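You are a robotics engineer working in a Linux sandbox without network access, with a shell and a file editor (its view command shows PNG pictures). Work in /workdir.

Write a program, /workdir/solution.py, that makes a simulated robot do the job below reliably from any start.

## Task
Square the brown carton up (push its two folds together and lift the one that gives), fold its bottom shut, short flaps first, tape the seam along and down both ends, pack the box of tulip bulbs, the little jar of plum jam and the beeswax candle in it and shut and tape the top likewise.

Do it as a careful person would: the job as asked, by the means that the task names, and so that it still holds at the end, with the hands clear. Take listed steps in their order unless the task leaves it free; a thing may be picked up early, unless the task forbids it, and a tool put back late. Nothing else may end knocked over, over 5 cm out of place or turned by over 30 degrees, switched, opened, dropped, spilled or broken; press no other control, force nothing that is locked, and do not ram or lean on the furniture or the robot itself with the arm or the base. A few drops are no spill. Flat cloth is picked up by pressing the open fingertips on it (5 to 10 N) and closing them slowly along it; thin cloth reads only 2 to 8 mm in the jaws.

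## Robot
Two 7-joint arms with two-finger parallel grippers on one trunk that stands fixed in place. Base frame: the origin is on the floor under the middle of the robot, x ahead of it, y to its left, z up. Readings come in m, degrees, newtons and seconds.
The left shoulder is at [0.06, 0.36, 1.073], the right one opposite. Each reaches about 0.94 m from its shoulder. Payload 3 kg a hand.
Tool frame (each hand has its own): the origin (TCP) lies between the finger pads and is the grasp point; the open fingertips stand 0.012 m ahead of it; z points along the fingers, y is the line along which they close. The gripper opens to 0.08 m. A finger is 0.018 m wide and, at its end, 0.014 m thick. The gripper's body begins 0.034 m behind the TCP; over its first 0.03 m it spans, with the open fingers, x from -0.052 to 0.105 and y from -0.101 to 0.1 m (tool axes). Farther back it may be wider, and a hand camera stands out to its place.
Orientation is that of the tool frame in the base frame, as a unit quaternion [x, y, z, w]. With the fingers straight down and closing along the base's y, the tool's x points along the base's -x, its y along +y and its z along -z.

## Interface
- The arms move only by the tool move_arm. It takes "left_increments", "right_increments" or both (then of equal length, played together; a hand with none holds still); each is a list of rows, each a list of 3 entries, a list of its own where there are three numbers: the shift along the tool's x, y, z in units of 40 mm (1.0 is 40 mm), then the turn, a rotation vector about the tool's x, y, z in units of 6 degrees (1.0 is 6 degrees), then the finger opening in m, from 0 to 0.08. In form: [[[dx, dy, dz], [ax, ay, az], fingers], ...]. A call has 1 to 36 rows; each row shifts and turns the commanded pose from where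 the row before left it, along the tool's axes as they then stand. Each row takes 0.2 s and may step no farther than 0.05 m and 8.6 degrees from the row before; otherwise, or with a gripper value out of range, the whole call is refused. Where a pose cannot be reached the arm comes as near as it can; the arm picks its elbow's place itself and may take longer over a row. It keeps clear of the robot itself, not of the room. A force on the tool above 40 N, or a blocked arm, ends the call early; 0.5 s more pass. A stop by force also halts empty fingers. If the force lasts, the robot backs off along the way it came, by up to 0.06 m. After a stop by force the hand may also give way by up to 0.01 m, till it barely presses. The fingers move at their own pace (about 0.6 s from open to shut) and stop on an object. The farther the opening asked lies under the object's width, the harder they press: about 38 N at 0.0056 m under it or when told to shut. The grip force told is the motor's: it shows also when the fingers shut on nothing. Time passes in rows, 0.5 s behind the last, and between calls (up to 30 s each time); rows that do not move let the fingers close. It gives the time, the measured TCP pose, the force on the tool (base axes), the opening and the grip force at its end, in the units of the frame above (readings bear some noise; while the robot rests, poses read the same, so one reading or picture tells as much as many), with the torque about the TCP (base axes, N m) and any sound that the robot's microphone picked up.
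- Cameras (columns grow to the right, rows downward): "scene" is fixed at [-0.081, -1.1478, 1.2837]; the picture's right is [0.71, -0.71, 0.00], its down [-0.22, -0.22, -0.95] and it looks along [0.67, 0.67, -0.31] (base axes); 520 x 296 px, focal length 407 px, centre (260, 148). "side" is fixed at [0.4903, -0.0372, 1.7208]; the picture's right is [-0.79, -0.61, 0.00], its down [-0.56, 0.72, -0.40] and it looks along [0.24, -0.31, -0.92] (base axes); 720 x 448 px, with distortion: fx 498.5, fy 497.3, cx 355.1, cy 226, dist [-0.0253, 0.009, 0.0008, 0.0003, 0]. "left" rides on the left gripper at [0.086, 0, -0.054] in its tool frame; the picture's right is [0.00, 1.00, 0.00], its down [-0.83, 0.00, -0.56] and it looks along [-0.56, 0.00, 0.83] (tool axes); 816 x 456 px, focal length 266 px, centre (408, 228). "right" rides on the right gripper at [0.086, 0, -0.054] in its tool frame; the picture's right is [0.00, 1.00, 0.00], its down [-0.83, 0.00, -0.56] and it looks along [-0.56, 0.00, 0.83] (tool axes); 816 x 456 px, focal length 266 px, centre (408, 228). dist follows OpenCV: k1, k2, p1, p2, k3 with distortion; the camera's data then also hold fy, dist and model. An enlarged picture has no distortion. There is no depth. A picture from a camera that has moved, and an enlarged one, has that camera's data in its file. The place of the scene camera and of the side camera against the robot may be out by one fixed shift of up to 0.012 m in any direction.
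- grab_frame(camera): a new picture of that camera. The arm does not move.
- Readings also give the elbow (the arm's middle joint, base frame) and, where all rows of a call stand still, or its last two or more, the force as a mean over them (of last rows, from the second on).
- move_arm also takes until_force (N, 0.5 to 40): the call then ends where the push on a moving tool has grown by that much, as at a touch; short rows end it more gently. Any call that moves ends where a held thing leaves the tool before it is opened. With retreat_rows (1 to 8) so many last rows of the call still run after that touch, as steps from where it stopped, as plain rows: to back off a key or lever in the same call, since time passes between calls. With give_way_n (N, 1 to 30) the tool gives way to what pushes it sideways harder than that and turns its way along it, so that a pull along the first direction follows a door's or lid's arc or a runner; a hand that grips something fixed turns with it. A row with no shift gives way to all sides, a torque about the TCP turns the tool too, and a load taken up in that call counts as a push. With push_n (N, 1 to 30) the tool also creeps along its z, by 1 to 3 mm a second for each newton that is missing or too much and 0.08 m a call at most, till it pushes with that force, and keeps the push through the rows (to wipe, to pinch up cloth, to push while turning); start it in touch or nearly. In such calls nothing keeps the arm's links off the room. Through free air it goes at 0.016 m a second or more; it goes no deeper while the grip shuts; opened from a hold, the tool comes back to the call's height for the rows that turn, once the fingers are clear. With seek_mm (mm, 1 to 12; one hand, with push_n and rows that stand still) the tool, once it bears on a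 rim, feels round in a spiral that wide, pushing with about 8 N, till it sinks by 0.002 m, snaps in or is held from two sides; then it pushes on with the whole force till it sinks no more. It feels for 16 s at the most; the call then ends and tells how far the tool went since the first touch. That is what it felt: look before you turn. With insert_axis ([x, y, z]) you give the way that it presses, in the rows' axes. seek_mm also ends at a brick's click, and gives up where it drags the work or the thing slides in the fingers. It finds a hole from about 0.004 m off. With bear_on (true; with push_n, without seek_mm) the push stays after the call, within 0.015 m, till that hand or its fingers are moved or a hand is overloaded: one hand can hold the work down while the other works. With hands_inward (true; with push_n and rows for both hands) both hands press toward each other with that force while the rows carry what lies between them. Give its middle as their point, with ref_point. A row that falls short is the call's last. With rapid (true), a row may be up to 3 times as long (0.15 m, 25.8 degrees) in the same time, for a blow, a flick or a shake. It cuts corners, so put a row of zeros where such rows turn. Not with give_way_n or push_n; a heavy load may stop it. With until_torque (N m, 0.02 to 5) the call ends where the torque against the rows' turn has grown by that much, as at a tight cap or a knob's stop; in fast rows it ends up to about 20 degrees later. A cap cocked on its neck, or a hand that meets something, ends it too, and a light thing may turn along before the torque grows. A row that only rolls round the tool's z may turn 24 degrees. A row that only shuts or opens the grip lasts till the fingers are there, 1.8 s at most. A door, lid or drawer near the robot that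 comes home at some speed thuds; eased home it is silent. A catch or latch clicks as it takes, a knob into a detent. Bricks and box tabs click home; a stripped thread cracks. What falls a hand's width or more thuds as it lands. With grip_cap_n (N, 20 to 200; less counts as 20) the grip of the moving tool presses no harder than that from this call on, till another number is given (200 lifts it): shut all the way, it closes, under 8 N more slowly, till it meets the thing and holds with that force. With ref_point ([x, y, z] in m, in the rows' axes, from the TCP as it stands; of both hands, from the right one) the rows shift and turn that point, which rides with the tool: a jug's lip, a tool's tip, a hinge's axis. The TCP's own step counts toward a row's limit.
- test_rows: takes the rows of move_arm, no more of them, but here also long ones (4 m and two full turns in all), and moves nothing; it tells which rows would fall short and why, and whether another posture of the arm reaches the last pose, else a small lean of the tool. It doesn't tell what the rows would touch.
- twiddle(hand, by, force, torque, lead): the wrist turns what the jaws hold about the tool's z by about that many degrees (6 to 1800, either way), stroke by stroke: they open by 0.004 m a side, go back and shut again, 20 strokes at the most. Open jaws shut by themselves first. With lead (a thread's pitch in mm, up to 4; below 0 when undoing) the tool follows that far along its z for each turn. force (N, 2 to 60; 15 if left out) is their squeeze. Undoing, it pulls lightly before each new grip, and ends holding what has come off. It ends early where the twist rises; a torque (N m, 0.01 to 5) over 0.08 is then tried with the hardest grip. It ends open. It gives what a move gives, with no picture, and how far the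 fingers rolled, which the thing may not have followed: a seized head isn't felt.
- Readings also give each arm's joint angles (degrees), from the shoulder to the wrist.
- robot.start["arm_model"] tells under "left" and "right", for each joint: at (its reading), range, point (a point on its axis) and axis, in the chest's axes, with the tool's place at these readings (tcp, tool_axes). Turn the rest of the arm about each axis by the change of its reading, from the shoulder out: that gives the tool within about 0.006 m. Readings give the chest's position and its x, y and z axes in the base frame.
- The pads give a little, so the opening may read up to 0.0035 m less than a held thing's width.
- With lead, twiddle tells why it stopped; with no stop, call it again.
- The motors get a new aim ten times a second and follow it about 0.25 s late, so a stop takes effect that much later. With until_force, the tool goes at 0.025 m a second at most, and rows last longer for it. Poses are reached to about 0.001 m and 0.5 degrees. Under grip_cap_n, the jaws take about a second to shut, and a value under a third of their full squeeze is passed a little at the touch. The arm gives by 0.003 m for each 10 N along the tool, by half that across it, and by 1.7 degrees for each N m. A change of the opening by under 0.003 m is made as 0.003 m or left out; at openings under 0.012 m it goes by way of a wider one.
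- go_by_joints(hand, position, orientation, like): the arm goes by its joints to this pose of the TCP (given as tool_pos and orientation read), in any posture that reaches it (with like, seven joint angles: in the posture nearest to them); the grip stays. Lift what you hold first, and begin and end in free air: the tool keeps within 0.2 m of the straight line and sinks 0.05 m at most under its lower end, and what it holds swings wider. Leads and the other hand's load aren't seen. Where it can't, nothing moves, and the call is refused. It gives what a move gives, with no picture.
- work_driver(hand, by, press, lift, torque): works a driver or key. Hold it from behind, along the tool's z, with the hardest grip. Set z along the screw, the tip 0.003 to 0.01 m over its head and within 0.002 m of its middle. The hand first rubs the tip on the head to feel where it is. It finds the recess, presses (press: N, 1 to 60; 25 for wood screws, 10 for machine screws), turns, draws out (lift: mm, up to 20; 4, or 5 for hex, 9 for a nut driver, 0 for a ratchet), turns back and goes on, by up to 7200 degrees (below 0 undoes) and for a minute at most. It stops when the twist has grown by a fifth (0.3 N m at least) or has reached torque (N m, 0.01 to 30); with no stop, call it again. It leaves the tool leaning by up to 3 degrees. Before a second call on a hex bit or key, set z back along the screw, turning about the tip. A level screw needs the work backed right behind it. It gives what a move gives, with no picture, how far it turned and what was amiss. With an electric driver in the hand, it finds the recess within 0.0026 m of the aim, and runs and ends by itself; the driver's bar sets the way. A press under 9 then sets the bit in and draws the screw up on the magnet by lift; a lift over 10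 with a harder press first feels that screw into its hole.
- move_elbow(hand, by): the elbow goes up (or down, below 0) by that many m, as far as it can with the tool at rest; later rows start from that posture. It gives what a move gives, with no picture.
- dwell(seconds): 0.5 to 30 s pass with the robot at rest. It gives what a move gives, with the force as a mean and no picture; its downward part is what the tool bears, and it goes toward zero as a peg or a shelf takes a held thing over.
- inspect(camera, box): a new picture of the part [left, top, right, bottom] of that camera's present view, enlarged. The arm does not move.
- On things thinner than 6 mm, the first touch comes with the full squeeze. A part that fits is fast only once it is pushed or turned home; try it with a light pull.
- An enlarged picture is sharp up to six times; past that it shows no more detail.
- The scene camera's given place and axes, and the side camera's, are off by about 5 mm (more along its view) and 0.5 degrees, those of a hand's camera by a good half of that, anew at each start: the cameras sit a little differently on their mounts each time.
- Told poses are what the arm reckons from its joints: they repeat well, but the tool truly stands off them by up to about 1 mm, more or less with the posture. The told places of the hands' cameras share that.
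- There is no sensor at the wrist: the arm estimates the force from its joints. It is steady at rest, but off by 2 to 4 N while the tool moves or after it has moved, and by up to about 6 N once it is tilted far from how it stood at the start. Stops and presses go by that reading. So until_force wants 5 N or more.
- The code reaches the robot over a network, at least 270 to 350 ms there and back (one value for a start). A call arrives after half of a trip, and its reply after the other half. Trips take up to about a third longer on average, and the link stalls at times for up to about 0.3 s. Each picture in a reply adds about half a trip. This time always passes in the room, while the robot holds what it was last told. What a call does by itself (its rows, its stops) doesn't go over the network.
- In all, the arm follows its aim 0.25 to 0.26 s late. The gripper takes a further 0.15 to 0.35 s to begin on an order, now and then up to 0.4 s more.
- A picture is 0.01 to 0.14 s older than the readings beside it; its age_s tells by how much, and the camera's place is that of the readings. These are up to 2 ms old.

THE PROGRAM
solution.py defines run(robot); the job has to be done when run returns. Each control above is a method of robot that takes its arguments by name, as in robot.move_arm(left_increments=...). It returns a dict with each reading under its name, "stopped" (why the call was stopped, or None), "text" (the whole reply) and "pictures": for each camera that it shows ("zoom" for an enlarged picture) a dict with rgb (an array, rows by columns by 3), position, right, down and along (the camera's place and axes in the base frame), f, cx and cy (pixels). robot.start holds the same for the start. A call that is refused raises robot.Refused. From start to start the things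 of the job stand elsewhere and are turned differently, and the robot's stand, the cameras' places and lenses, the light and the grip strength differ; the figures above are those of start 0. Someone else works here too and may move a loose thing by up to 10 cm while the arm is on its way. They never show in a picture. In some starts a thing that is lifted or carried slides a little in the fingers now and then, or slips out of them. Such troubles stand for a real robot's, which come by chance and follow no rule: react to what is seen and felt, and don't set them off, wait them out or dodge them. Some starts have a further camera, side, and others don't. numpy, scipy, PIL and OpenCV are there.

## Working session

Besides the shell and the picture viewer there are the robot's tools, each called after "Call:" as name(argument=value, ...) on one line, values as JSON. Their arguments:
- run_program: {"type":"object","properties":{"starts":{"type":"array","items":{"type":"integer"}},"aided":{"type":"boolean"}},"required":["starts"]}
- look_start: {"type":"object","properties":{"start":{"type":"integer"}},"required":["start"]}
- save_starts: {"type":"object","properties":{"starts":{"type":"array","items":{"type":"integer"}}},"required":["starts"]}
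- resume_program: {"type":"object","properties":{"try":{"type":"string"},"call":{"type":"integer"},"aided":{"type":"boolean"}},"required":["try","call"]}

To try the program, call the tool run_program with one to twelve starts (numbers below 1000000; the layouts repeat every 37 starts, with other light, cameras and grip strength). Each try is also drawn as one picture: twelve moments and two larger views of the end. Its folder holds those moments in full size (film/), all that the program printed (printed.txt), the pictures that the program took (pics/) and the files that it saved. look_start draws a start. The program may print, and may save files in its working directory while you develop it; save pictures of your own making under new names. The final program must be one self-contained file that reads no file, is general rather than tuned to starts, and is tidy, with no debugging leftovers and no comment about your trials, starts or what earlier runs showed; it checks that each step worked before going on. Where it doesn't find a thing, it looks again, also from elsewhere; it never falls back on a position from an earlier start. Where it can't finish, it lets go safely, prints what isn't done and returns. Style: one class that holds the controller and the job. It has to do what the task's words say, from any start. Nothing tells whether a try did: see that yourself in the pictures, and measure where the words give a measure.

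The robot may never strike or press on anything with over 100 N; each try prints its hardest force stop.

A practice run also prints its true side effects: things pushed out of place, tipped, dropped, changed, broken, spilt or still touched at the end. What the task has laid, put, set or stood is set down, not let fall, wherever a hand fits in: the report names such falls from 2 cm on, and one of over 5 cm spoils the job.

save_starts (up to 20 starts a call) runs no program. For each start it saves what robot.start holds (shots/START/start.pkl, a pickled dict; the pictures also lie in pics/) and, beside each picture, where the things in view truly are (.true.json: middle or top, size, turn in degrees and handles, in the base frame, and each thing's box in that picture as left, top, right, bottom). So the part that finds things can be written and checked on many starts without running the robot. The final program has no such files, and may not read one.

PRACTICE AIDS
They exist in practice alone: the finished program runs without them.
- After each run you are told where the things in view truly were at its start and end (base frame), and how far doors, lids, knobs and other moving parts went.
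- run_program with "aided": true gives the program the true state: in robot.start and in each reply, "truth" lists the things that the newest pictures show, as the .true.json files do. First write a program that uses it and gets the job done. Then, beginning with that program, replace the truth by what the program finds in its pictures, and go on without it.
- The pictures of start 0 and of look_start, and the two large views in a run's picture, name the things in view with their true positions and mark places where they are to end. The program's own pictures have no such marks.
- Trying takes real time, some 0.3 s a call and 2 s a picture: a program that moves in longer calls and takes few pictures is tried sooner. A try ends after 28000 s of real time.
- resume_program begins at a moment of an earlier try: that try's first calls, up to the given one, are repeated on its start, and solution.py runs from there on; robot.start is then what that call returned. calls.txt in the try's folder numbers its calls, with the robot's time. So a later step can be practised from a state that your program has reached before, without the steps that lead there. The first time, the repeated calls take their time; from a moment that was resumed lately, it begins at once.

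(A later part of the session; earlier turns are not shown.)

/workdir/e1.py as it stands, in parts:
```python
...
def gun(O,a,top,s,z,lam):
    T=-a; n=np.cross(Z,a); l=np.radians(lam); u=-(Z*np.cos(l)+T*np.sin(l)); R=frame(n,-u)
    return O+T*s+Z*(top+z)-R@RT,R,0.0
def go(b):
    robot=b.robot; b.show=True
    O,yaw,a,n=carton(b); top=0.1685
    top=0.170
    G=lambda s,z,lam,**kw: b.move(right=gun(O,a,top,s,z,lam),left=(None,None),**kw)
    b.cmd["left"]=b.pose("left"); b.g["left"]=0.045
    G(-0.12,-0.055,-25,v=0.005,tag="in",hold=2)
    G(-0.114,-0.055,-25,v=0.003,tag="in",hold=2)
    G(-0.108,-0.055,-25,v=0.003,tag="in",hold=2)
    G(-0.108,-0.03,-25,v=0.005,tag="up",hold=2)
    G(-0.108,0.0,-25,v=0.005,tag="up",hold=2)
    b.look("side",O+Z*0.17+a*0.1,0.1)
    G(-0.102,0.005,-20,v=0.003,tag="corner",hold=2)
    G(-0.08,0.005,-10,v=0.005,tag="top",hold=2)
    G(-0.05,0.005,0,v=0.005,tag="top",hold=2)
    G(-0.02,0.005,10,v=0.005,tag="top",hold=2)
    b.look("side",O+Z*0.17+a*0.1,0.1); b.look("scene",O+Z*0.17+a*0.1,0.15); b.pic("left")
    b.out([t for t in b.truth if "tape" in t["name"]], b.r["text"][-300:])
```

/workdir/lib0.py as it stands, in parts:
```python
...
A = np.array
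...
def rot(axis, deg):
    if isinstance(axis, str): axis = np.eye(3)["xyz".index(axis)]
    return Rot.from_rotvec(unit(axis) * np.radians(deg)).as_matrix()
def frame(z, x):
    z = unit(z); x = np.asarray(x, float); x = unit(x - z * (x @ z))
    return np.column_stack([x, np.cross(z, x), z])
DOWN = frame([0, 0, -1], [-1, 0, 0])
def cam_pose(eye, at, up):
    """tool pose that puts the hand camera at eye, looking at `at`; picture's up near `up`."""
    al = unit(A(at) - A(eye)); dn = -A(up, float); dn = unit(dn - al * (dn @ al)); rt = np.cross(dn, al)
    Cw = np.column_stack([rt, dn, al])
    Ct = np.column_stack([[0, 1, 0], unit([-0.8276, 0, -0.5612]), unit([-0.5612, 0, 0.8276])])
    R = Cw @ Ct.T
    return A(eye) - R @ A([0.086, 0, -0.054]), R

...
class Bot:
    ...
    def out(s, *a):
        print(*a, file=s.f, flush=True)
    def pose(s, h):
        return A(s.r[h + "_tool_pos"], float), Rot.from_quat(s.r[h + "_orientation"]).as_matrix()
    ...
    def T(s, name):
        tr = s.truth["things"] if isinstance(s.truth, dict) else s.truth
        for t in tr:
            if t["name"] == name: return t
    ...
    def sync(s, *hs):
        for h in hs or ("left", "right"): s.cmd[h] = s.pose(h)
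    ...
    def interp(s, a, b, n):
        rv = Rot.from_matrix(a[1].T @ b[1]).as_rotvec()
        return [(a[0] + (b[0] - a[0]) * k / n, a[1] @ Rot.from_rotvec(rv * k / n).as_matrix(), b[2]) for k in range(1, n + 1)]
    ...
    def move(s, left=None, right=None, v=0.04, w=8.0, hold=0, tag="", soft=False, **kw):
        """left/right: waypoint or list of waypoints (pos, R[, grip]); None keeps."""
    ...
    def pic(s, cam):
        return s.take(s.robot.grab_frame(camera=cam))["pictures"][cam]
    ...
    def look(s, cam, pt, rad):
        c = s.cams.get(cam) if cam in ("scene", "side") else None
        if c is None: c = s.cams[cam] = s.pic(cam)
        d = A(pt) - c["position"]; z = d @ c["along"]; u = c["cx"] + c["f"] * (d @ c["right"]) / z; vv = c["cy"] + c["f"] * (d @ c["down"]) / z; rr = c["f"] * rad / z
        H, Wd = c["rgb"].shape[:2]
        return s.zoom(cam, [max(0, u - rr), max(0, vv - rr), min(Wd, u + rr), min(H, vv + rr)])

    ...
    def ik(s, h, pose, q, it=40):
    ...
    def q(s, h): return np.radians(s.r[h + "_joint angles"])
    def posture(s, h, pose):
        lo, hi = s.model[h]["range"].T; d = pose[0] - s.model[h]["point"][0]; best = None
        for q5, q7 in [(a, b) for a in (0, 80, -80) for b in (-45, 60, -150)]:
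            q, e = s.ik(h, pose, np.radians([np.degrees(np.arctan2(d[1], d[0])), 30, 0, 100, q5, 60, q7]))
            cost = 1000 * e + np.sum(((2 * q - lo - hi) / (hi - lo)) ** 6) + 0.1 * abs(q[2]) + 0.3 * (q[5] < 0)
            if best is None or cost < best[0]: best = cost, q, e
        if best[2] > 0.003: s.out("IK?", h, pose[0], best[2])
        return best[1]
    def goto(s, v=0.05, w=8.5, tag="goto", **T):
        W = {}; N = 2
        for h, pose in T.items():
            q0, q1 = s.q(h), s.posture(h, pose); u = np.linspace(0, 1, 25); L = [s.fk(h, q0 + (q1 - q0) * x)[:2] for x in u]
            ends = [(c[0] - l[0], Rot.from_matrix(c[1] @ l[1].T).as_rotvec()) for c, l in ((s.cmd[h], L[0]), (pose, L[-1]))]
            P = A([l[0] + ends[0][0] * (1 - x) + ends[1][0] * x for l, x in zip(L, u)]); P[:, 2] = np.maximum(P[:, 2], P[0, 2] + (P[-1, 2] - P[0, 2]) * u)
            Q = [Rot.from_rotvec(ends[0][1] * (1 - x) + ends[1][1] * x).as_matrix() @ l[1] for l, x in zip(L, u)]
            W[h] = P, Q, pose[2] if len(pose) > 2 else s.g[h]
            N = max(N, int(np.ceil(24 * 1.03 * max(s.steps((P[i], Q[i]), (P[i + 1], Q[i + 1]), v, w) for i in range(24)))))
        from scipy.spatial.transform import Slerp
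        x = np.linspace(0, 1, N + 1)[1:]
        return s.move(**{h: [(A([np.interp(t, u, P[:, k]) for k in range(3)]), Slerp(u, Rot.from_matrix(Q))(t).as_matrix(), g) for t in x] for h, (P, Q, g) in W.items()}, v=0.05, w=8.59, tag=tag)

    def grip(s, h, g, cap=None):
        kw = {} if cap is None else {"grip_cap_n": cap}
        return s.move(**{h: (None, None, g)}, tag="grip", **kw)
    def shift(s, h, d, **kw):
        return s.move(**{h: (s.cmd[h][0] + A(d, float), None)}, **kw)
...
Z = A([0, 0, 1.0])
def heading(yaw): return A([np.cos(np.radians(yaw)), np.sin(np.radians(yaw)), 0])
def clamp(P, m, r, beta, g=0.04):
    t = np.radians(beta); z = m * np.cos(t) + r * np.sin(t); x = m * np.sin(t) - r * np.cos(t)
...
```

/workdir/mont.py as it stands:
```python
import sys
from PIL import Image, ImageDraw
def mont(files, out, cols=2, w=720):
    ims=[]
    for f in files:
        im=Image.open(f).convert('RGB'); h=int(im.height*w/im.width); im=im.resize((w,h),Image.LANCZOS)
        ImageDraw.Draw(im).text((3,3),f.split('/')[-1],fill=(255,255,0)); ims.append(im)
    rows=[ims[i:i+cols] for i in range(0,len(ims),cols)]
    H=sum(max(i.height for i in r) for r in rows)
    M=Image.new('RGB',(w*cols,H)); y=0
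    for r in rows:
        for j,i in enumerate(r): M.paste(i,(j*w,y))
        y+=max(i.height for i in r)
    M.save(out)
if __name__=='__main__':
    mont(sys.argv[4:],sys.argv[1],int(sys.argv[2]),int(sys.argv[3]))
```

View /workdir/tmp/m.png

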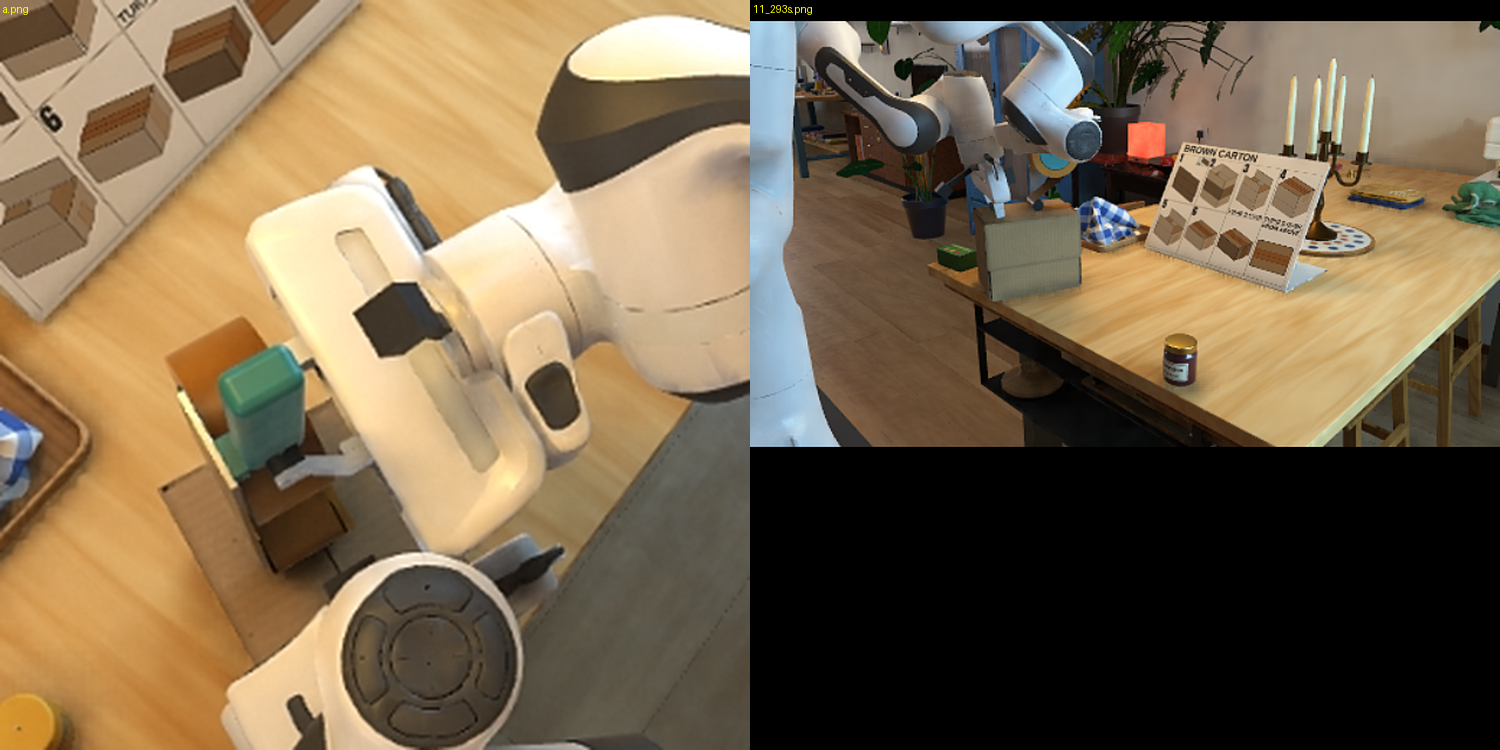

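```bash
cd /workdir && python3 - <<'EOF'
s=open('e1.py').read()
s=s[:s.index("    top=0.170")]+'''    top=0.170
    def G(*L,**kw): return b.move(right=[gun(O,a,top,*x) for x in L],left=(None,None),**kw)
    b.cmd["left"]=b.pose("left"); b.g["left"]=0.045
    G((-0.12,-0.055,-25),v=0.005,tag="in")
    G((-0.111,-0.055,-25),v=0.003,tag="in",hold=2)
    G((-0.111,0.0,-25),v=0.005,tag="up",hold=2)
    G((-0.110,0.008,-25),(-0.104,0.013,-25),(-0.095,0.012,-22),v=0.003,tag="corner",hold=2)
    G((-0.08,0.008,-15),v=0.005,tag="top",hold=2)
    G((-0.05,0.007,-10),v=0.005,tag="top",hold=2)
    def side(h,da=0.0):
        t=np.radians(32); R=frame(-Z*np.cos(t)-n*np.sin(t),n)
        return O+n*0.058+a*da+Z*(top+h+0.005)-R[:,2]*0.012,R,0.08
    b.shift("left",Z*0.07-a*0.02,v=0.01,hold=2,tag="lift")
    b.shift("left",n*0.15); b.goto(left=(side(0.06)[0]+n*0.07,*side(0)[1:]))
    b.move(left=side(0.01),v=0.02); b.move(left=side(-0.007),v=0.004,hold=2,tag="side")
    G((0.0,0.008,10),v=0.008,tag="top",hold=2)
    G((0.05,0.008,25),v=0.008,tag="top",hold=2)
    G((0.095,0.008,40),v=0.008,tag="top",hold=2)
    b.look("side",O+Z*0.17,0.15); b.pic("left")
    G((0.102,0.009,45),(0.109,0.006,50),(0.112,0.0,55),(0.112,-0.01,60),v=0.003,tag="corner",hold=2)
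    G((0.111,-0.055,60),v=0.005,tag="down",hold=2)
    b.look("scene",O+Z*0.17-a*0.1,0.15)
    for lam in (50,40,35,30,25):
        G((0.111,-0.055,lam),v=0.008,w=2,tag="cut%d"%lam,hold=2)
    b.look("scene",O+Z*0.17-a*0.1,0.15)
    G((0.16,-0.055,25),v=0.005,tag="off",hold=2)
    G((0.18,0.06,25),v=0.01,tag="off",hold=2)
    b.look("scene",O+Z*0.17-a*0.1,0.15); b.look("side",O+Z*0.17,0.15)
    b.out([t for t in b.truth if "tape" in t["name"]])
'''
open('e1.py','w').write(s)
EOF
cat lib0.py e1.py > solution.py
```

```text
(no output)
```

Call:
resume_program(try="038_start0", call=114, aided=true)

```text
start 0: the program ran to its end; ended at 339 s after 31 calls; force stops 0; side effects: pc carton back bottom is still touched; pc gun is still touched; picture: runs/040_start0/film.png
truly, at the start (base frame, m): brown carton middle [0.69, -0.28, 0.772], turned -90.0 degrees; box of tulip bulbs middle [0.597, -0.059, 0.791], turned 96.0 degrees; brown carton inside top [0.648, -0.28, 0.843], turned -90.0 degrees; little jar of plum jam middle [0.69, -0.595, 0.804], turned -90.0 degrees; beeswax candle middle [0.73, -0.1, 0.797], turned -90.0 degrees; brown carton back bottom flap middle [0.607, -0.42, 0.781], turned to 0.0 degrees (shut 90.0, open 0.0); brown carton right bottom flap middle [0.611, -0.45, 0.774], turned to -0.0 degrees (shut 90.0, open 0.0); brown carton left bottom flap middle [0.611, -0.25, 0.778], turned to 0.0 degrees (shut 90.0, open 0.0); brown carton front bottom flap middle [0.607, -0.28, 0.772], turned to 0.0 degrees (shut 90.0, open 0.0); brown carton left wall middle [0.69, -0.25, 0.778], turned to 2.0 degrees (shut 90.0, open 0.0); brown carton back wall middle [0.69, -0.42, 0.781], turned to 178.0 degrees (shut 90.0,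 open 0.0); brown carton right wall middle [0.69, -0.45, 0.774], turned to 2.0 degrees (shut 90.0, open 0.0)
truly, at the end (base frame, m): brown carton middle [0.615, -0.186, 0.889], turned -19.0 degrees; box of tulip bulbs middle [0.58, 0.09, 0.791], turned 96.0 degrees; brown carton inside top [0.639, -0.119, 0.931], turned -19.0 degrees; little jar of plum jam middle [0.569, -0.621, 0.804], turned -90.0 degrees; brown carton back bottom flap middle [0.657, -0.087, 0.937], turned to 90.3 degrees (shut 90.0, open 0.0); teal tape gun middle [0.457, -0.048, 1.151], turned -22.0 degrees; brown carton back wall middle [0.669, -0.053, 0.889], turned to 92.7 degrees (shut 90.0, open 0.0); brown carton left bottom flap middle [0.579, -0.099, 0.933], turned to 90.0 degrees (shut 90.0, open 0.0); brown carton right bottom flap middle [0.705, -0.14, 0.933], turned to 90.0 degrees (shut 90.0, open 0.0); brown carton front bottom flap middle [0.627, -0.153, 0.937], turned to 90.3 degrees (shut 90.0, open 0.0); brown carton left wall middle [0.546, -0.086, 0.889], turned to 87.3 degrees (shut 90.0, open 0.0); brown carton right wall middle [0.738, -0.154, 0.889], turned to 87.3 degrees (shut 90.0, open 0.0); brown carton back top flap middle [0.669, -0.054, 0.805], turned to 1.5 degrees (shut 90.0, open 0.0); brown carton left top flap middle [0.546, -0.086, 0.809], turned to -0.0 degrees (shut 90.0, open 0.0); brown carton front top flap middle [0.616, -0.186, 0.805], turned to 0.9 degrees (shut 90.0, open 0.0); checked napkin middle [0.969, 0.016, 0.807], its own corners [[1.05, -0.079, 0.783], [0.895, 0.055, 0.775], [1.008, 0.097, 0.775], [1.03, 0.073, 0.775]], 23% lying open
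truly, parts that move: brown carton back bottom flap turns from 90 (shut) to 0 (open) degrees: 0 at the start, 0 to 90.3 on the way, 90.3 at the end; brown carton right bottom flap turns from 90 (shut) to 0 (open) degrees: -0 at the start, -0 to 90 on the way, 90 at the end; brown carton left bottom flap turns from 90 (shut) to 0 (open) degrees: 0 at the start, 0 to 90 on the way, 90 at the end; brown carton front bottom flap turns from 90 (shut) to 0 (open) degrees: 0 at the start, 0 to 90.3 on the way, 90.3 at the end; brown carton left wall turns from 90 (shut) to 0 (open) degrees: 2 at the start, 2 to 87.3 on the way, 87.3 at the end; brown carton back wall turns from 90 (shut) to 0 (open) degrees: 178 at the start, 92.7 to 178 on the way, 92.7 at the end; brown carton right wall turns from 90 (shut) to 0 (open) degrees: 2 at the start, 2 to 87.3 on the way, 87.3 at the end; brown carton left top flap turns from 90 (shut) to 0 (open) degrees: -0 at the start, -0 to -0 on the way, -0 at the end
```

```bash
cd /workdir && ./lg 's/ t\[LRFB.*//; s/|L p([^)]*) e([^)]*)//; s/ t90 wall..//; s/ T([^)]*) g[48][0-9.]*//' 400; d=runs/040_start0/pics; ls $d | grep png; python3 mont.py tmp/m.png 3 520 $(ls $d/*zoom.png | tail -5) $(ls $d/*left.png $d/*side.png | tail -1)
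```

```text
03:45
runs/040_start0
#1 t270 in  F(-0.8 -0.3 12.7) |R p(848 -196 1030) e(0 -1 0) F(4.2 -1.4 -5.5) T(0.0 0.4 0.7) g22.1 >> ton(613 -186 889) y-20.07 b[LRFB 90 90 90 90]
#2 t272 in  F(-1.6 -0.2 12.9) |R p(842 -194 1030) e(3 -2 1)/1.5 F(8.9 -2.5 -5.1) T(-0.4 -0.3 0.3) g22.1 >> ton(613 -186 889) y-20.07 b[LRFB 90 90 90 90]
#3 t276 up  F(-2.3 0.6 12.8) |R p(841 -195 1084) e(1 -2 -1)/1.3 F(8.2 -2.7 -6.6) T(-0.1 -0.2 0.5) g22.2 TXT heard: rip, rip >> ton(613 -186 889) y-20.07 b[LRFB 90 90 90 90]
#4 t279 corner  F(-1.5 -0.4 12.0) |R p(817 -184 1102) e(0 -0 -0) F(4.1 -2.1 -6.8) T(0.1 0.5 0.7) g22.1 TXT heard: rip >> ton(613 -186 889) y-20.07 b[LRFB 90 90 90 90]
#5 t282 top  F(-0.9 -0.4 11.7) |R p(785 -173 1110) e(-0 -0 2)/0.9 F(4.3 -0.2 0.8) T(0.2 0.7 0.5) g22.1 TXT heard: rip >> ton(613 -186 889) y-20.07 b[LRFB 90 90 90 90]
#6 t285 top  F(-0.7 -0.7 11.7) |R p(744 -158 1116) e(1 -0 2)/1.0 F(5.6 -0.9 4.2) T(0.1 1.0 0.8) g22.1 TXT heard: rip, rip >> ton(613 -186 889) y-20.07 b[LRFB 90 90 90 90]
#7 t288 lift  F(-1.2 -1.6 -0.1) >> ton(613 -186 889) y-20.07 b[LRFB 90 90 90 90]
#8 t289   F(-1.1 -0.4 -0.1) >> ton(613 -186 889) y-20.07 b[LRFB 90 90 90 90]
#9 t293 goto  F(-1.9 -1.2 1.0) >> ton(613 -186 889) y-20.07 b[LRFB 90 90 90 90]
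#10 t295   F(-0.7 0.3 2.4) >> ton(613 -186 889) y-20.07 b[LRFB 90 90 90 90]
#11 t297 side  F(-5.7 1.9 24.1) >> ton(613 -186 889) y-20.07 b[LRFB 90 90 90 90]
#12 t301 top  F(-5.7 1.7 24.0) |R p(640 -120 1129) e(0 -0 3) F(5.7 -1.2 4.8) T(-0.0 0.5 0.6) g22.1 TXT heard: rip, rip >> ton(613 -186 889) y-20.07 b[LRFB 90 90 90 90]
#13 t304 top  F(-5.7 1.4 23.8) |R p(550 -87 1123) e(0 -1 2)/0.7 F(5.7 0.6 2.6) T(-0.1 0.2 0.7) g22.1 TXT heard: rip, rip >> ton(613 -186 889) y-20.07 b[LRFB 90 90 90 90]
#14 t308 top  F(-5.5 1.6 24.0) |R p(466 -56 1105) e(0 0 2) F(5.6 -1.4 1.8) T(-0.3 0.3 0.8) g21.9 TXT heard: rip, rip >> ton(613 -186 889) y-20.07 b[LRFB 90 90 90 90]
#18 t317 corner  F(-5.2 1.1 24.0) |R p(405 -34 1046) e(-0 0 0) F(2.1 0.8 -4.2) T(0.0 0.9 0.6) g22.1 TXT heard: rip >> ton(613 -186 889) y-20.07 b[LRFB 90 90 90 90]
#19 t320 down  F(-4.9 0.9 24.0) |R p(406 -34 1002) e(-0 1 1)/0.7 F(0.2 0.4 -3.4) T(-0.0 1.1 0.5) g22.1 TXT heard: rip >> ton(613 -186 889) y-20.07 b[LRFB 90 90 90 90]
#22 t323 cut50  F(-4.7 0.6 23.9) |R p(427 -41 1024) e(-0 1 1)/0.7 F(-0.4 0.1 -6.0) T(0.2 0.9 0.4) g22.1 >> ton(613 -186 889) y-20.07 b[LRFB 90 90 90 90]
#23 t326 cut40  F(-4.3 0.6 23.7) |R p(451 -50 1041) e(-0 1 1)/0.8 F(-1.3 0.3 -4.4) T(0.1 1.0 0.3) g22.1 TXT heard: snap >> ton(613 -186 889) y-20.07 b[LRFB 90 90 90 90]
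#24 t327 cut35  F(-3.8 0.2 23.6) |R p(464 -54 1049) e(-1 1 1)/1.3 F(-4.0 2.9 -4.0) T(0.1 1.3 0.2) g21.9 >> ton(614 -186 889) y-20.07 b[LRFB 90 90 90 90]
#25 t329 cut30  F(-1.2 -1.1 23.0) |R p(476 -59 1056) e(-2 2 3)/1.3 F(-5.9 3.8 0.0) T(0.2 1.4 0.3) g22.1 >> ton(615 -186 889) y-19.07 b[LRFB 90 90 90 90]
#26 t331 cut25  F(-0.5 -0.7 22.7) |R p(489 -62 1063) e(-3 4 5)/1.5 F(-10.3 4.0 7.9) T(0.2 1.5 0.4) g22.2 >> ton(615 -186 889) y-19.07 b[LRFB 90 90 90 90]
#28 t335 off  F(-2.3 -0.1 23.6) |R p(447 -49 1059) e(1 -0 2) F(3.8 -0.2 -5.7) T(0.1 0.7 0.6) g22.1 >> ton(615 -186 889) y-19.07 b[LRFB 90 90 90 90]
#29 t338 off  F(-2.2 -0.1 23.5) |R p(427 -41 1174) e(0 1 2) F(2.5 -0.9 -6.4) T(0.0 0.6 0.4) g22.1 >> ton(615 -186 889) y-19.07 b[LRFB 90 90 90 90]
[{'name': 'teal tape gun', 'centre': [0.457, -0.048, 1.151], 'size': [0.307, 0.125, 0.058], 'yaw': -22.0, 'tilt': 90, 'foot_top_z': [0.985, 1.317], 'handles': [[0.406, -0.028, 1.229]]}]
177_side.png
178_zoom.png
179_left.png
183_scene.png
184_zoom.png
190_zoom.png
194_zoom.png
195_zoom.png
```

View /workdir/tmp/m.png

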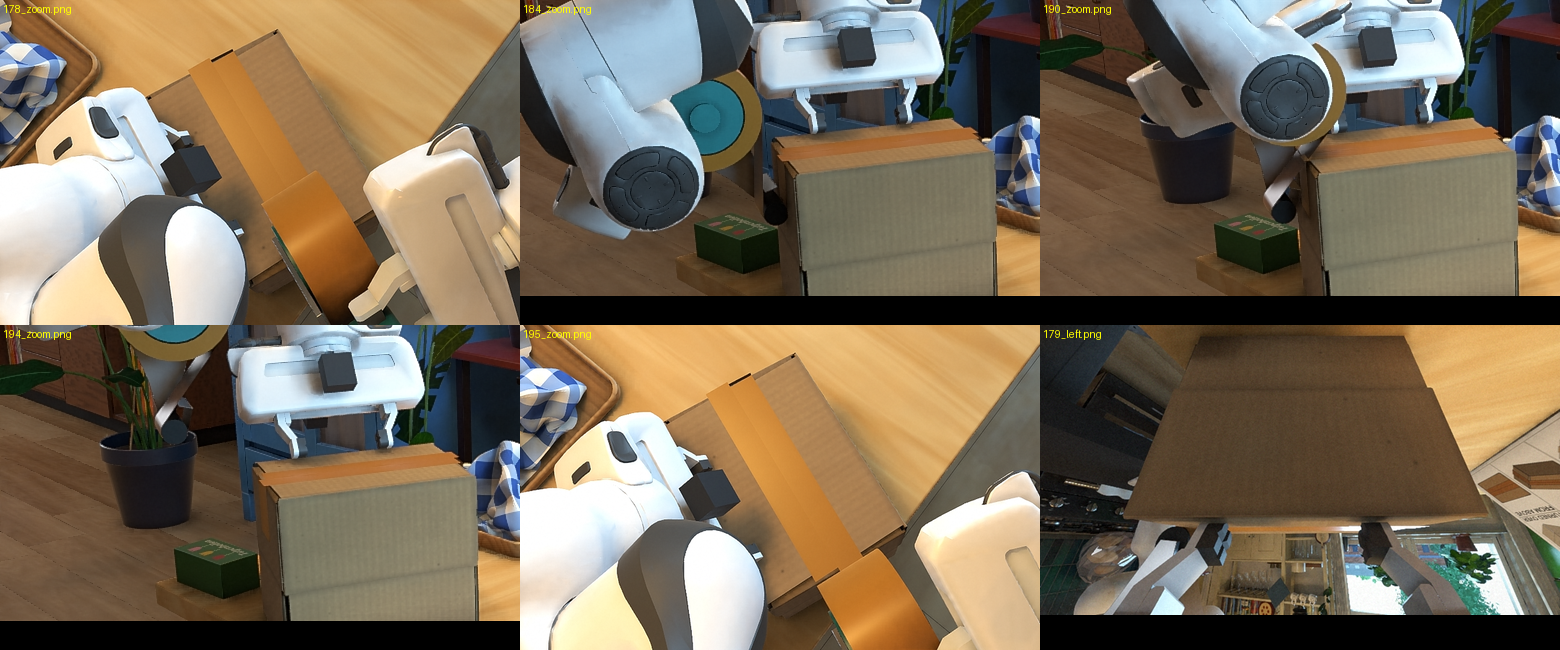

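```bash
cd /workdir && python3 - <<'EOF'
s=open('e1.py').read()
s=s[:s.index("    top=0.170")]+'''    b.sync(); b.g["left"]=0.08; b.g["right"]=0
    b.shift("left",Z*0.08+n*0.05,v=0.02)
    b.move(right=gun(O,a,0.17,0.05,0.15,10))
    b.goto(right=(A([0.696,-0.739,1.0]),DOWN),v=0.04,w=6)
    b.move(right=(A([0.696,-0.739,0.815]),DOWN),v=0.03)
    b.move(right=(A([0.696,-0.739,0.7995]),DOWN),v=0.004,hold=1,tag="down")
    b.grip("right",0.06); b.shift("right",Z*0.2)
    P=O+Z*0.14
    b.goto(left=cam_pose(P-a*0.24+Z*0.12+n*0.03,P-a*0.1,-Z),right=cam_pose(P+a*0.22+Z*0.14-n*0.05,P+a*0.1,-Z))
    b.pic("left"); b.pic("right")
    b.out([t for t in b.truth if "tape" in t["name"]])
'''
open('e1.py','w').write(s)
EOF
cat lib0.py e1.py > solution.py; tail -3 runs/040_start0/calls.txt
```

```text
143 338.1 s move_arm
144 338.4 s inspect
145 338.9 s inspect
```

Call:
resume_program(try="040_start0", call=143, aided=true)

```text
start 0: the program ran to its end; ended at 362 s after 10 calls; force stops 0; side effects: none; picture: runs/041_start0/film.png
truly, at the start (base frame, m): brown carton middle [0.69, -0.28, 0.772], turned -90.0 degrees; box of tulip bulbs middle [0.597, -0.059, 0.791], turned 96.0 degrees; brown carton inside top [0.648, -0.28, 0.843], turned -90.0 degrees; little jar of plum jam middle [0.69, -0.595, 0.804], turned -90.0 degrees; beeswax candle middle [0.73, -0.1, 0.797], turned -90.0 degrees; brown carton back bottom flap middle [0.607, -0.42, 0.781], turned to 0.0 degrees (shut 90.0, open 0.0); brown carton right bottom flap middle [0.611, -0.45, 0.774], turned to -0.0 degrees (shut 90.0, open 0.0); brown carton left bottom flap middle [0.611, -0.25, 0.778], turned to 0.0 degrees (shut 90.0, open 0.0); brown carton front bottom flap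 middle [0.607, -0.28, 0.772], turned to 0.0 degrees (shut 90.0, open 0.0); brown carton left wall middle [0.69, -0.25, 0.778], turned to 2.0 degrees (shut 90.0, open 0.0); brown carton back wall middle [0.69, -0.42, 0.781], turned to 178.0 degrees (shut 90.0, open 0.0); brown carton right wall middle [0.69, -0.45, 0.774], turned to 2.0 degrees (shut 90.0, open 0.0)
truly, at the end (base frame, m): brown carton middle [0.616, -0.182, 0.889], turned -19.0 degrees; box of tulip bulbs middle [0.58, 0.09, 0.791], turned 96.0 degrees; brown carton inside top [0.64, -0.115, 0.931], turned -19.0 degrees; little jar of plum jam middle [0.569, -0.621, 0.804], turned -90.0 degrees; beeswax candle middle [0.76, 0.09, 0.797], turned -80.0 degrees; brown carton right bottom flap middle [0.706, -0.136, 0.933], turned to 90.0 degrees (shut 90.0, open 0.0); brown carton left bottom flap middle [0.58, -0.095, 0.933], turned to 90.0 degrees (shut 90.0, open 0.0); brown carton left wall middle [0.547, -0.082, 0.889], turned to 87.3 degrees (shut 90.0, open 0.0); brown carton right wall middle [0.739, -0.149, 0.889], turned to 87.3 degrees (shut 90.0, open 0.0); brown carton front bottom flap middle [0.628, -0.149, 0.937], turned to 90.3 degrees (shut 90.0, open 0.0); brown carton back bottom flap middle [0.658, -0.083, 0.937], turned to 90.3 degrees (shut 90.0, open 0.0); brown carton left top flap middle [0.547, -0.082, 0.809], turned to -0.0 degrees (shut 90.0, open 0.0); brown carton back wall middle [0.67, -0.049, 0.889], turned to 92.7 degrees (shut 90.0, open 0.0); brown carton right top flap middle [0.739, -0.15, 0.809], turned to 0.0 degrees (shut 90.0, open 0.0); brown carton front top flap middle [0.616, -0.182, 0.805], turned to 0.9 degrees (shut 90.0, open 0.0); brown carton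 back top flap middle [0.669, -0.05, 0.805], turned to 1.6 degrees (shut 90.0, open 0.0)
truly, parts that move: brown carton back bottom flap turns from 90 (shut) to 0 (open) degrees: 0 at the start, 0 to 90.3 on the way, 90.3 at the end; brown carton right bottom flap turns from 90 (shut) to 0 (open) degrees: -0 at the start, -0 to 90 on the way, 90 at the end; brown carton left bottom flap turns from 90 (shut) to 0 (open) degrees: 0 at the start, 0 to 90 on the way, 90 at the end; brown carton front bottom flap turns from 90 (shut) to 0 (open) degrees: 0 at the start, 0 to 90.3 on the way, 90.3 at the end; brown carton left wall turns from 90 (shut) to 0 (open) degrees: 2 at the start, 2 to 87.3 on the way, 87.3 at the end; brown carton back wall turns from 90 (shut) to 0 (open) degrees: 178 at the start, 92.7 to 178 on the way, 92.7 at the end; brown carton right wall turns from 90 (shut) to 0 (open) degrees: 2 at the start, 2 to 87.3 on the way, 87.3 at the end; brown carton left top flap turns from 90 (shut) to 0 (open) degrees: -0 at the start, -0 to -0 on the way, -0 at the end
```

```bash
cd /workdir && ./lg 's/ t\[LRFB.*//; s/ t90 wall..//; s/ T([^)]*) g[48][0-9.]*//' 300; d=runs/041_start0/pics; ls $d | grep png; python3 mont.py tmp/m.png 2 760 $(ls $d/*.png | tail -2)
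```

```text
03:48
runs/041_start0
#1 t340  |L p(676 -11 1021) e(-1 -0 -12) F(-0.5 -1.1 0.2) >> ton(616 -182 889) y-19.07 b[LRFB 90 90 90 90]
#2 t342  |R p(595 -104 1266) e(2 -1 -2) F(3.4 0.0 -5.1) T(-0.0 0.8 0.5) g22.1 >> ton(616 -182 889) y-19.07 b[LRFB 90 90 90 90]
#3 t348 goto |R p(698 -739 998) e(2 0 -2) F(1.5 -1.1 -4.3) T(0.1 0.5 0.0) g22.1 >> ton(616 -182 889) y-19.07 b[LRFB 90 90 90 90]
#4 t350  |R p(697 -739 813) e(1 0 -2) F(0.4 -0.2 -3.7) T(-0.1 0.3 0.1) g22.1 >> ton(616 -182 889) y-19.07 b[LRFB 90 90 90 90]
#5 t352 down |R p(698 -740 803) e(2 -1 4) F(-2.3 1.0 8.4) T(-0.2 0.3 0.1) g22.1 >> ton(616 -182 889) y-19.07 b[LRFB 90 90 90 90]
#6 t354 grip |R p(698 -739 804) e(2 -0 4) F(-0.2 0.1 0.2) T(-0.1 -0.0 0.0) g60.0 >> ton(616 -182 889) y-19.07 b[LRFB 90 90 90 90]
#7 t356  |R p(698 -738 997) e(2 1 -3) F(1.3 0.0 -0.6) T(-0.1 0.2 0.1) g60.0 >> ton(616 -182 889) y-19.07 b[LRFB 90 90 90 90]
#8 t361 goto |L p(504 -61 990) e(-1 1 -11) F(-1.2 -0.3 0.1) |R p(761 -176 1008) e(1 -0 -2) F(0.4 -1.7 -1.1) T(0.1 0.1 0.1) g60.0 >> ton(616 -182 889) y-19.07 b[LRFB 90 90 90 90]
[]
204_left.png
205_right.png
```

View /workdir/tmp/m.png

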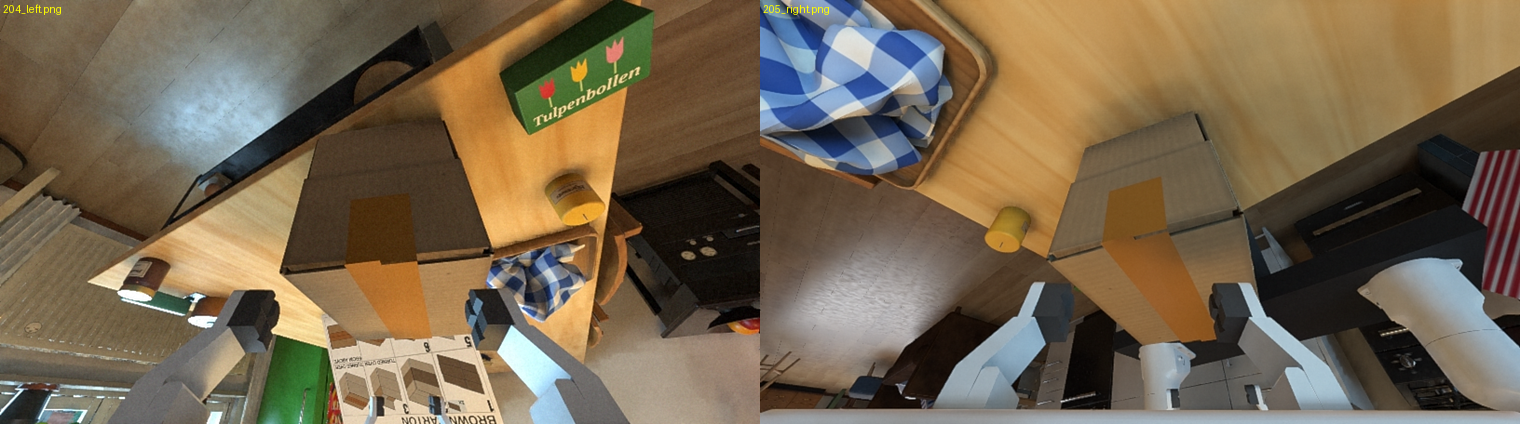

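```bash
cd /workdir && cat k3.py k1.py; cat kin.py | head -50
```

```text
from k1 import *
def clamp(P,m,r,beta):
    b=np.radians(beta); z=m*np.cos(b)+r*np.sin(b); x=m*np.sin(b)-r*np.cos(b)
    return P-m*(0.012*np.cos(b)+0.009*abs(np.sin(b)))*1.0,frame(z,x)
def tip(c,yaw,side,r0=45,beta=28):
    a=A([np.cos(np.radians(yaw)),np.sin(np.radians(yaw)),0]); bb=np.cross(Z,a); out=[]
    for t in np.linspace(0,90,7):
        Q=rot(a,-t); r=Q@(-Z*np.cos(np.radians(r0))+bb*np.sin(np.radians(r0)))
        P=A([*c,0.77+np.interp(t,[0,30,60,90],[0.10,0.17,0.17,0.118])])+side*a*0.103
        out.append(clamp(P,-side*a,r,beta))
    return out
def flip(c,yaw,side,sgn,b0,b1):
    a=A([np.cos(np.radians(yaw)),np.sin(np.radians(yaw)),0]); n=np.cross(Z,a); out=[]
    for t in np.linspace(0,180,13):
        r=rot(n,sgn*t)@(-Z*np.sign(b0)); be=np.interp(t,[0,45,135,180],[abs(b0)*np.sign(b0)**2,10,-10,-abs(b1)])
        if b0<0: r=rot(n,sgn*t)@Z; be=np.interp(t,[0,45,135,180],[b0,-10,10,b1])
        P=A([*c,0.77+np.interp(t,[0,30,150,180],[0.11,0.17,0.17,0.06])])-side*n*0.073
        out.append(clamp(P,side*n,r,be))
    return out
if __name__=="__main__":
  print(rot(A([0,-1,0]),-90)@A([1,0,0]))
  for c in ((0.65,-0.1),(0.65,-0.18)):
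    for yaw in (-100,-85,-70):
        for h,side in (('left',-1),('right',1)): print('tip',c,yaw,h,track(h,tip(c,yaw,side))[:1])
  for sgn in (1,-1):
    for b0,b1 in ((28,-40),(-40,28)):
        for h,side in (('left',-1),('right',1)): print('flip',sgn,b0,h,track(h,flip((0.63,-0.1),-18,side,sgn,b0,b1))[:1])
from kin import *
Z=A([0,0,1.0]); RT=A([-0.175,-0.033,0])
def track(h,poses,n=14):
    k=KIN[h]; best=[]
    for q in k.solutions(*poses[0],n=n):
        q0=q.copy(); m=99; ok=True
        for p,R in poses:
            q,e=k.ik(p,R,q,16,center=1.0)
            if e>2e-3: ok=False;break
            m=min(m,k.margin(q).min())
        if ok: best.append((round(m),np.degrees(q0).round().astype(int).tolist(),np.degrees(q).round().astype(int).tolist(),k.fk(q)[2][3].round(2).tolist()))
    return sorted(best,reverse=True)
def tape(c,yaw,top,flip=False):
    a=A([np.cos(np.radians(yaw)),np.sin(np.radians(yaw)),0]); T=-a; n=np.cross(Z,a)
    out=[]
    for s,z,lam in [(-0.112,-0.045,-50),(-0.112,0,-45),(-0.1,0.012,-25),(-0.05,0.012,0),(0,0.012,15),(0.05,0.012,30),(0.1,0.012,45),(0.112,0,60),(0.112,-0.05,60),(0.112,-0.05,30)]:
        l=np.radians(lam); u=-(Z*np.cos(l)+T*np.sin(l)); R=frame(n,-u); P=A([*c,top])+T*s+Z*z
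        out.append((P-R@RT,R@rot('z',180) if flip else R))
    return out
if __name__=="__main__":
  for c in ((0.66,-0.12),(0.66,-0.22)):
    for yaw in (-90,-70,-45,-20,0):
        for top in (0.94,0.87):
            r=track('right',tape(c,yaw,top))
            print(c,yaw,top,r[:1])
import numpy as np, pickle
from scipy.spatial.transform import Rotation as Rot
from lib0 import *
class Kin:
    def __init__(s, model, chest):
        s.at=np.radians(model['at']); s.rng=np.radians(model['range']); s.pt=A(model['point'])+chest; s.ax=A([unit(a) for a in model['axis']])
        s.tcp=A(model['tcp'])+chest; s.R0=Rot.from_matrix(A(model['tool_axes']).T).as_matrix()
        s.K=[A([[0,-a[2],a[1]],[a[2],0,-a[0]],[-a[1],a[0],0]]) for a in s.ax]; s.K2=[k@k for k in s.K]
    def fk(s,q):
        R=np.eye(3); t=np.zeros(3); P=np.zeros((7,3)); X=np.zeros((7,3))
        for i in range(7):
            P[i]=R@s.pt[i]+t; X[i]=R@s.ax[i]
            d=q[i]-s.at[i]; Ri=np.eye(3)+np.sin(d)*s.K[i]+(1-np.cos(d))*s.K2[i]
            t=t+R@(s.pt[i]-Ri@s.pt[i]); R=R@Ri
        return R@s.tcp+t, R@s.R0, P, X
    def ik(s,p,R,q0,it=60,center=0.0,margin=0.0):
        q=A(q0,float).copy(); lo=s.rng[:,0]+margin; hi=s.rng[:,1]-margin
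        for k in range(it):
            pp,RR,P,X=s.fk(q); e=np.r_[p-pp,0.3*Rot.from_matrix(R@RR.T).as_rotvec()]
            if np.linalg.norm(e)<1e-4 and (center==0 or k>it//2): break
            J=np.vstack([np.cross(X,pp-P).T,0.3*X.T])
            free=np.ones(7,bool)
            for _ in range(3):
                Jf=J*free; Ji=Jf.T@np.linalg.inv(Jf@Jf.T+1e-4*np.eye(6)); dq=Ji@e
                if center and k<it//2:
                    u=(q-s.rng.mean(1))/(s.rng[:,1]-s.rng[:,0])*2; dq+=(np.eye(7)-Ji@Jf)@(-center*u**5*free)
                bad=((q>=hi-1e-6)&(dq>0)|(q<=lo+1e-6)&(dq<0))&free
                if not bad.any(): break
                free&=~bad
            m=np.abs(dq).max()
            if m>0.3: dq*=0.3/m
            q=np.clip(q+dq,lo,hi)
        pp,RR,P,X=s.fk(q); e=np.r_[p-pp,0.3*Rot.from_matrix(R@RR.T).as_rotvec()]
        return q,np.linalg.norm(e)
    def margin(s,q): return np.degrees(np.minimum(q-s.rng[:,0],s.rng[:,1]-q))
    def solutions(s,p,R,n=30,seed=0):
        rs=np.random.RandomState(seed); out=[]
        for i in range(n):
            q,e=s.ik(p,R,rs.uniform(s.rng[:,0],s.rng[:,1])*0.8,80,center=1.0)
            if e<1e-3 and not any(np.abs(q-o).max()<0.35 for o in out): out.append(q)
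        return out
S0=pickle.load(open('/workdir/shots/0/start.pkl','rb'))
KIN={h:Kin(S0['arm_model'][h],A(S0['chest position'])) for h in ('left','right')}
if __name__=='__main__':
    k=KIN['right']
    p,R,P,X=k.fk(np.radians([-14.2, 19.3, 22.0, 125.9, -163.8, 54.7, -10.1])); print(p,Rot.from_matrix(R).as_quat(),P[3])
    for h in KIN:
        p,R,P,X=KIN[h].fk(np.zeros(7)); print(h,p,R,P,X,sep='\n')
```

```bash
cd /workdir && python3 - <<'EOF'
s=open('lib0.py').read()
old=s[s.index("    def posture(s, h, pose):"):s.index("    def goto(")]
new='''    def posture(s, h, pose, then=()):
        lo, hi = s.model[h]["range"].T; d = pose[0] - s.model[h]["point"][0]; best = None
        strain = lambda q: np.sum(((2 * q - lo - hi) / (hi - lo)) ** 6) + 0.1 * abs(q[2]) + 0.3 * (q[5] < 0)
        for q5, q7 in [(a, b) for a in (0, 80, -80) for b in (-45, 60, -150)]:
            q, e = s.ik(h, pose, np.radians([np.degrees(np.arctan2(d[1], d[0])), 30, 0, 100, q5, 60, q7]))
            cost = 1000 * e + strain(q); k = q
            if e < 0.003:
                for p in then:
                    k, e2 = s.ik(h, p, k, 20); cost = max(cost, 1000 * e2 + strain(k))
            if best is None or cost < best[0]: best = cost, q, e
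        if best[0] > 2: s.out("IK?", h, pose[0], best[0], np.degrees(best[1]))
        return best[1]
'''
s=s.replace(old,new).replace('def goto(s, v=0.05, w=8.5, tag="goto", **T):','def goto(s, v=0.05, w=8.5, tag="goto", then={}, **T):').replace("s.posture(h, pose);","s.posture(h, pose, then.get(h, ()));")
s+='''def heading(yaw): return A([np.cos(np.radians(yaw)), np.sin(np.radians(yaw)), 0])
'''
open('lib0.py','w').write(s)
EOF
cat > e1.py <<'EOF'
def carton(b,up=False):
    c=b.T("brown carton"); yaw=c["yaw"]; a=heading(yaw); n=np.cross(Z,a); O=A([*c["centre"][:2],0.77])+n*0.0717
    return O,yaw,a,n
def clamp2(P, m, r, beta, g):
    t = np.radians(beta); z = m * np.cos(t) + r * np.sin(t); x = m * np.sin(t) - r * np.cos(t)
    return P - z * 0.012 - m * 0.009 * abs(np.sin(t)), frame(z, x), g
def go(b):
    robot=b.robot; b.show=True
    O,yaw,a,n=carton(b)
    b.shift("left",Z*0.1); b.shift("right",Z*0.1)
    E=A([0.64,-0.12,0.77]); S={"left":1,"right":-1}
    def pose(s,t,off,h):
        r=rot(n,-t)@Z; beta=np.interp(t,[0,60,120,180],[-14,-6,6,14])
        return clamp2(O+(E-O)*t/180+Z*h+s*n*(0.0732+off),-s*n,r,beta,0.05)
    def both(L,**kw): return b.move(**{h:[pose(s,*x) for x in L] for h,s in S.items()},**kw)
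    H=lambda t: np.interp(t,[0,30,60,120,150,180],[0.13,0.175,0.18,0.16,0.14,0.085])
    b.goto(**{h:pose(s,0,0.05,0.25) for h,s in S.items()},then={h:[pose(s,t,0,H(t)) for t in range(0,181,30)] for h,s in S.items()})
    both([(0,0.04,0.108),(0,0.012,0.108)],v=0.03,tag="near",hold=1)
    both([(0,-0.005,0.108)],v=0.004,tag="in",hold=2)
    b.look("scene",O+Z*0.1,0.25)
    both([(0,-0.005,0.13)],v=0.01,tag="lift",hold=1)
    for t0 in (0,60,120):
        both([(t,-0.005,H(t)) for t in range(t0+10,t0+61,10)],v=0.02,w=5,tag="turn",hold=1)
        b.out(b.r["left_joint angles"],b.r["right_joint angles"])
    b.look("scene",O+Z*0.1,0.25)
    both([(180,-0.005,0.068)],v=0.005,tag="down",hold=1)
    both([(180,-0.005,0.062)],v=0.004,tag="down",hold=1)
    both([(180,0.03,0.064)],v=0.01,tag="out")
    both([(180,0.05,0.2)],tag="up")
    b.look("side",O,0.25)
    for t in b.truth:
        if "carton" in t["name"] and ("top" in t["name"] or "inside" in t["name"]): b.out(t)
EOF
cat lib0.py e1.py > solution.py; tail -3 runs/041_start0/calls.txt
```

```text
151 360.6 s move_arm
152 360.9 s grab_frame
153 361.3 s grab_frame
```

Call:
resume_program(try="041_start0", call=151, aided=true)

```text
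start 0: the program ran to its end; ended at 388 s after 11 calls; force stops 0; side effects: pc carton is still touched; pc carton back is still touched; picture: runs/042_start0/film.png
truly, at the start (base frame, m): brown carton middle [0.69, -0.28, 0.772], turned -90.0 degrees; box of tulip bulbs middle [0.597, -0.059, 0.791], turned 96.0 degrees; brown carton inside top [0.648, -0.28, 0.843], turned -90.0 degrees; little jar of plum jam middle [0.69, -0.595, 0.804], turned -90.0 degrees; beeswax candle middle [0.73, -0.1, 0.797], turned -90.0 degrees; brown carton back bottom flap middle [0.607, -0.42, 0.781], turned to 0.0 degrees (shut 90.0, open 0.0); brown carton right bottom flap middle [0.611, -0.45, 0.774], turned to -0.0 degrees (shut 90.0, open 0.0); brown carton left bottom flap middle [0.611, -0.25, 0.778], turned to 0.0 degrees (shut 90.0, open 0.0); brown carton front bottom flap middle [0.607, -0.28, 0.772], turned to 0.0 degrees (shut 90.0, open 0.0); brown carton left wall middle [0.69, -0.25, 0.778], turned to 2.0 degrees (shut 90.0, open 0.0); brown carton back wall middle [0.69, -0.42, 0.781], turned to 178.0 degrees (shut 90.0, open 0.0); brown carton right wall middle [0.69, -0.45, 0.774], turned to 2.0 degrees (shut 90.0, open 0.0)
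truly, at the end (base frame, m): brown carton middle [0.607, -0.182, 0.929], turned 162.0 degrees; box of tulip bulbs middle [0.58, 0.09, 0.791], turned 96.0 degrees; little jar of plum jam middle [0.569, -0.621, 0.804], turned -90.0 degrees; brown carton back wall middle [0.651, -0.046, 0.936], turned to 92.7 degrees (shut 90.0, open 0.0); brown carton front top flap middle [0.681, -0.207, 0.96], turned to 0.9 degrees (shut 90.0, open 0.0); brown carton back top flap middle [0.725, -0.072, 0.967], turned to 1.5 degrees (shut 90.0, open 0.0); brown carton back bottom flap middle [0.598, -0.065, 0.918], turned to 90.3 degrees (shut 90.0, open 0.0); brown carton front bottom flap middle [0.576, -0.134, 0.911], turned to 90.3 degrees (shut 90.0, open 0.0); brown carton left wall middle [0.665, -0.126, 0.838], turned to 87.3 degrees (shut 90.0, open 0.0); brown carton right wall middle [0.593, -0.102, 1.027], turned to 87.3 degrees (shut 90.0, open 0.0); brown carton left top flap middle [0.735, -0.15, 0.867], turned to -0.0 degrees (shut 90.0, open 0.0); brown carton right top flap middle [0.664, -0.126, 1.056], turned to 0.0 degrees (shut 90.0, open 0.0); checked napkin middle [0.969, 0.016, 0.807], its own corners [[1.05, -0.079, 0.783], [0.895, 0.055, 0.775], [1.008, 0.097, 0.775], [1.03, 0.073, 0.775]], 23% lying open; linen tray middle [0.99, 0.015, 0.781], turned -90.0 degrees; light swift arm middle [0.602, -0.525, 0.679], turned -90.0 degrees; swift foot middle [0.642, -0.11, 0.553], turned -180.0 degrees
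truly, parts that move: brown carton back bottom flap turns from 90 (shut) to 0 (open) degrees: 0 at the start, 0 to 90.3 on the way, 90.3 at the end; brown carton right bottom flap turns from 90 (shut) to 0 (open) degrees: -0 at the start, -0 to 90 on the way, 89.9 at the end; brown carton left bottom flap turns from 90 (shut) to 0 (open) degrees: 0 at the start, 0 to 90 on the way, 89.9 at the end; brown carton front bottom flap turns from 90 (shut) to 0 (open) degrees: 0 at the start, 0 to 90.3 on the way, 90.3 at the end; brown carton left wall turns from 90 (shut) to 0 (open) degrees: 2 at the start, 2 to 87.3 on the way, 87.3 at the end; brown carton back wall turns from 90 (shut) to 0 (open) degrees: 178 at the start, 92.7 to 178 on the way, 92.7 at the end; brown carton right wall turns from 90 (shut) to 0 (open) degrees: 2 at the start, 2 to 87.3 on the way, 87.3 at the end; brown carton back top flap turns from 90 (shut) to 0 (open) degrees: 1.5 at the start, 1.5 to 1.6 on the way, 1.5 at the end
```

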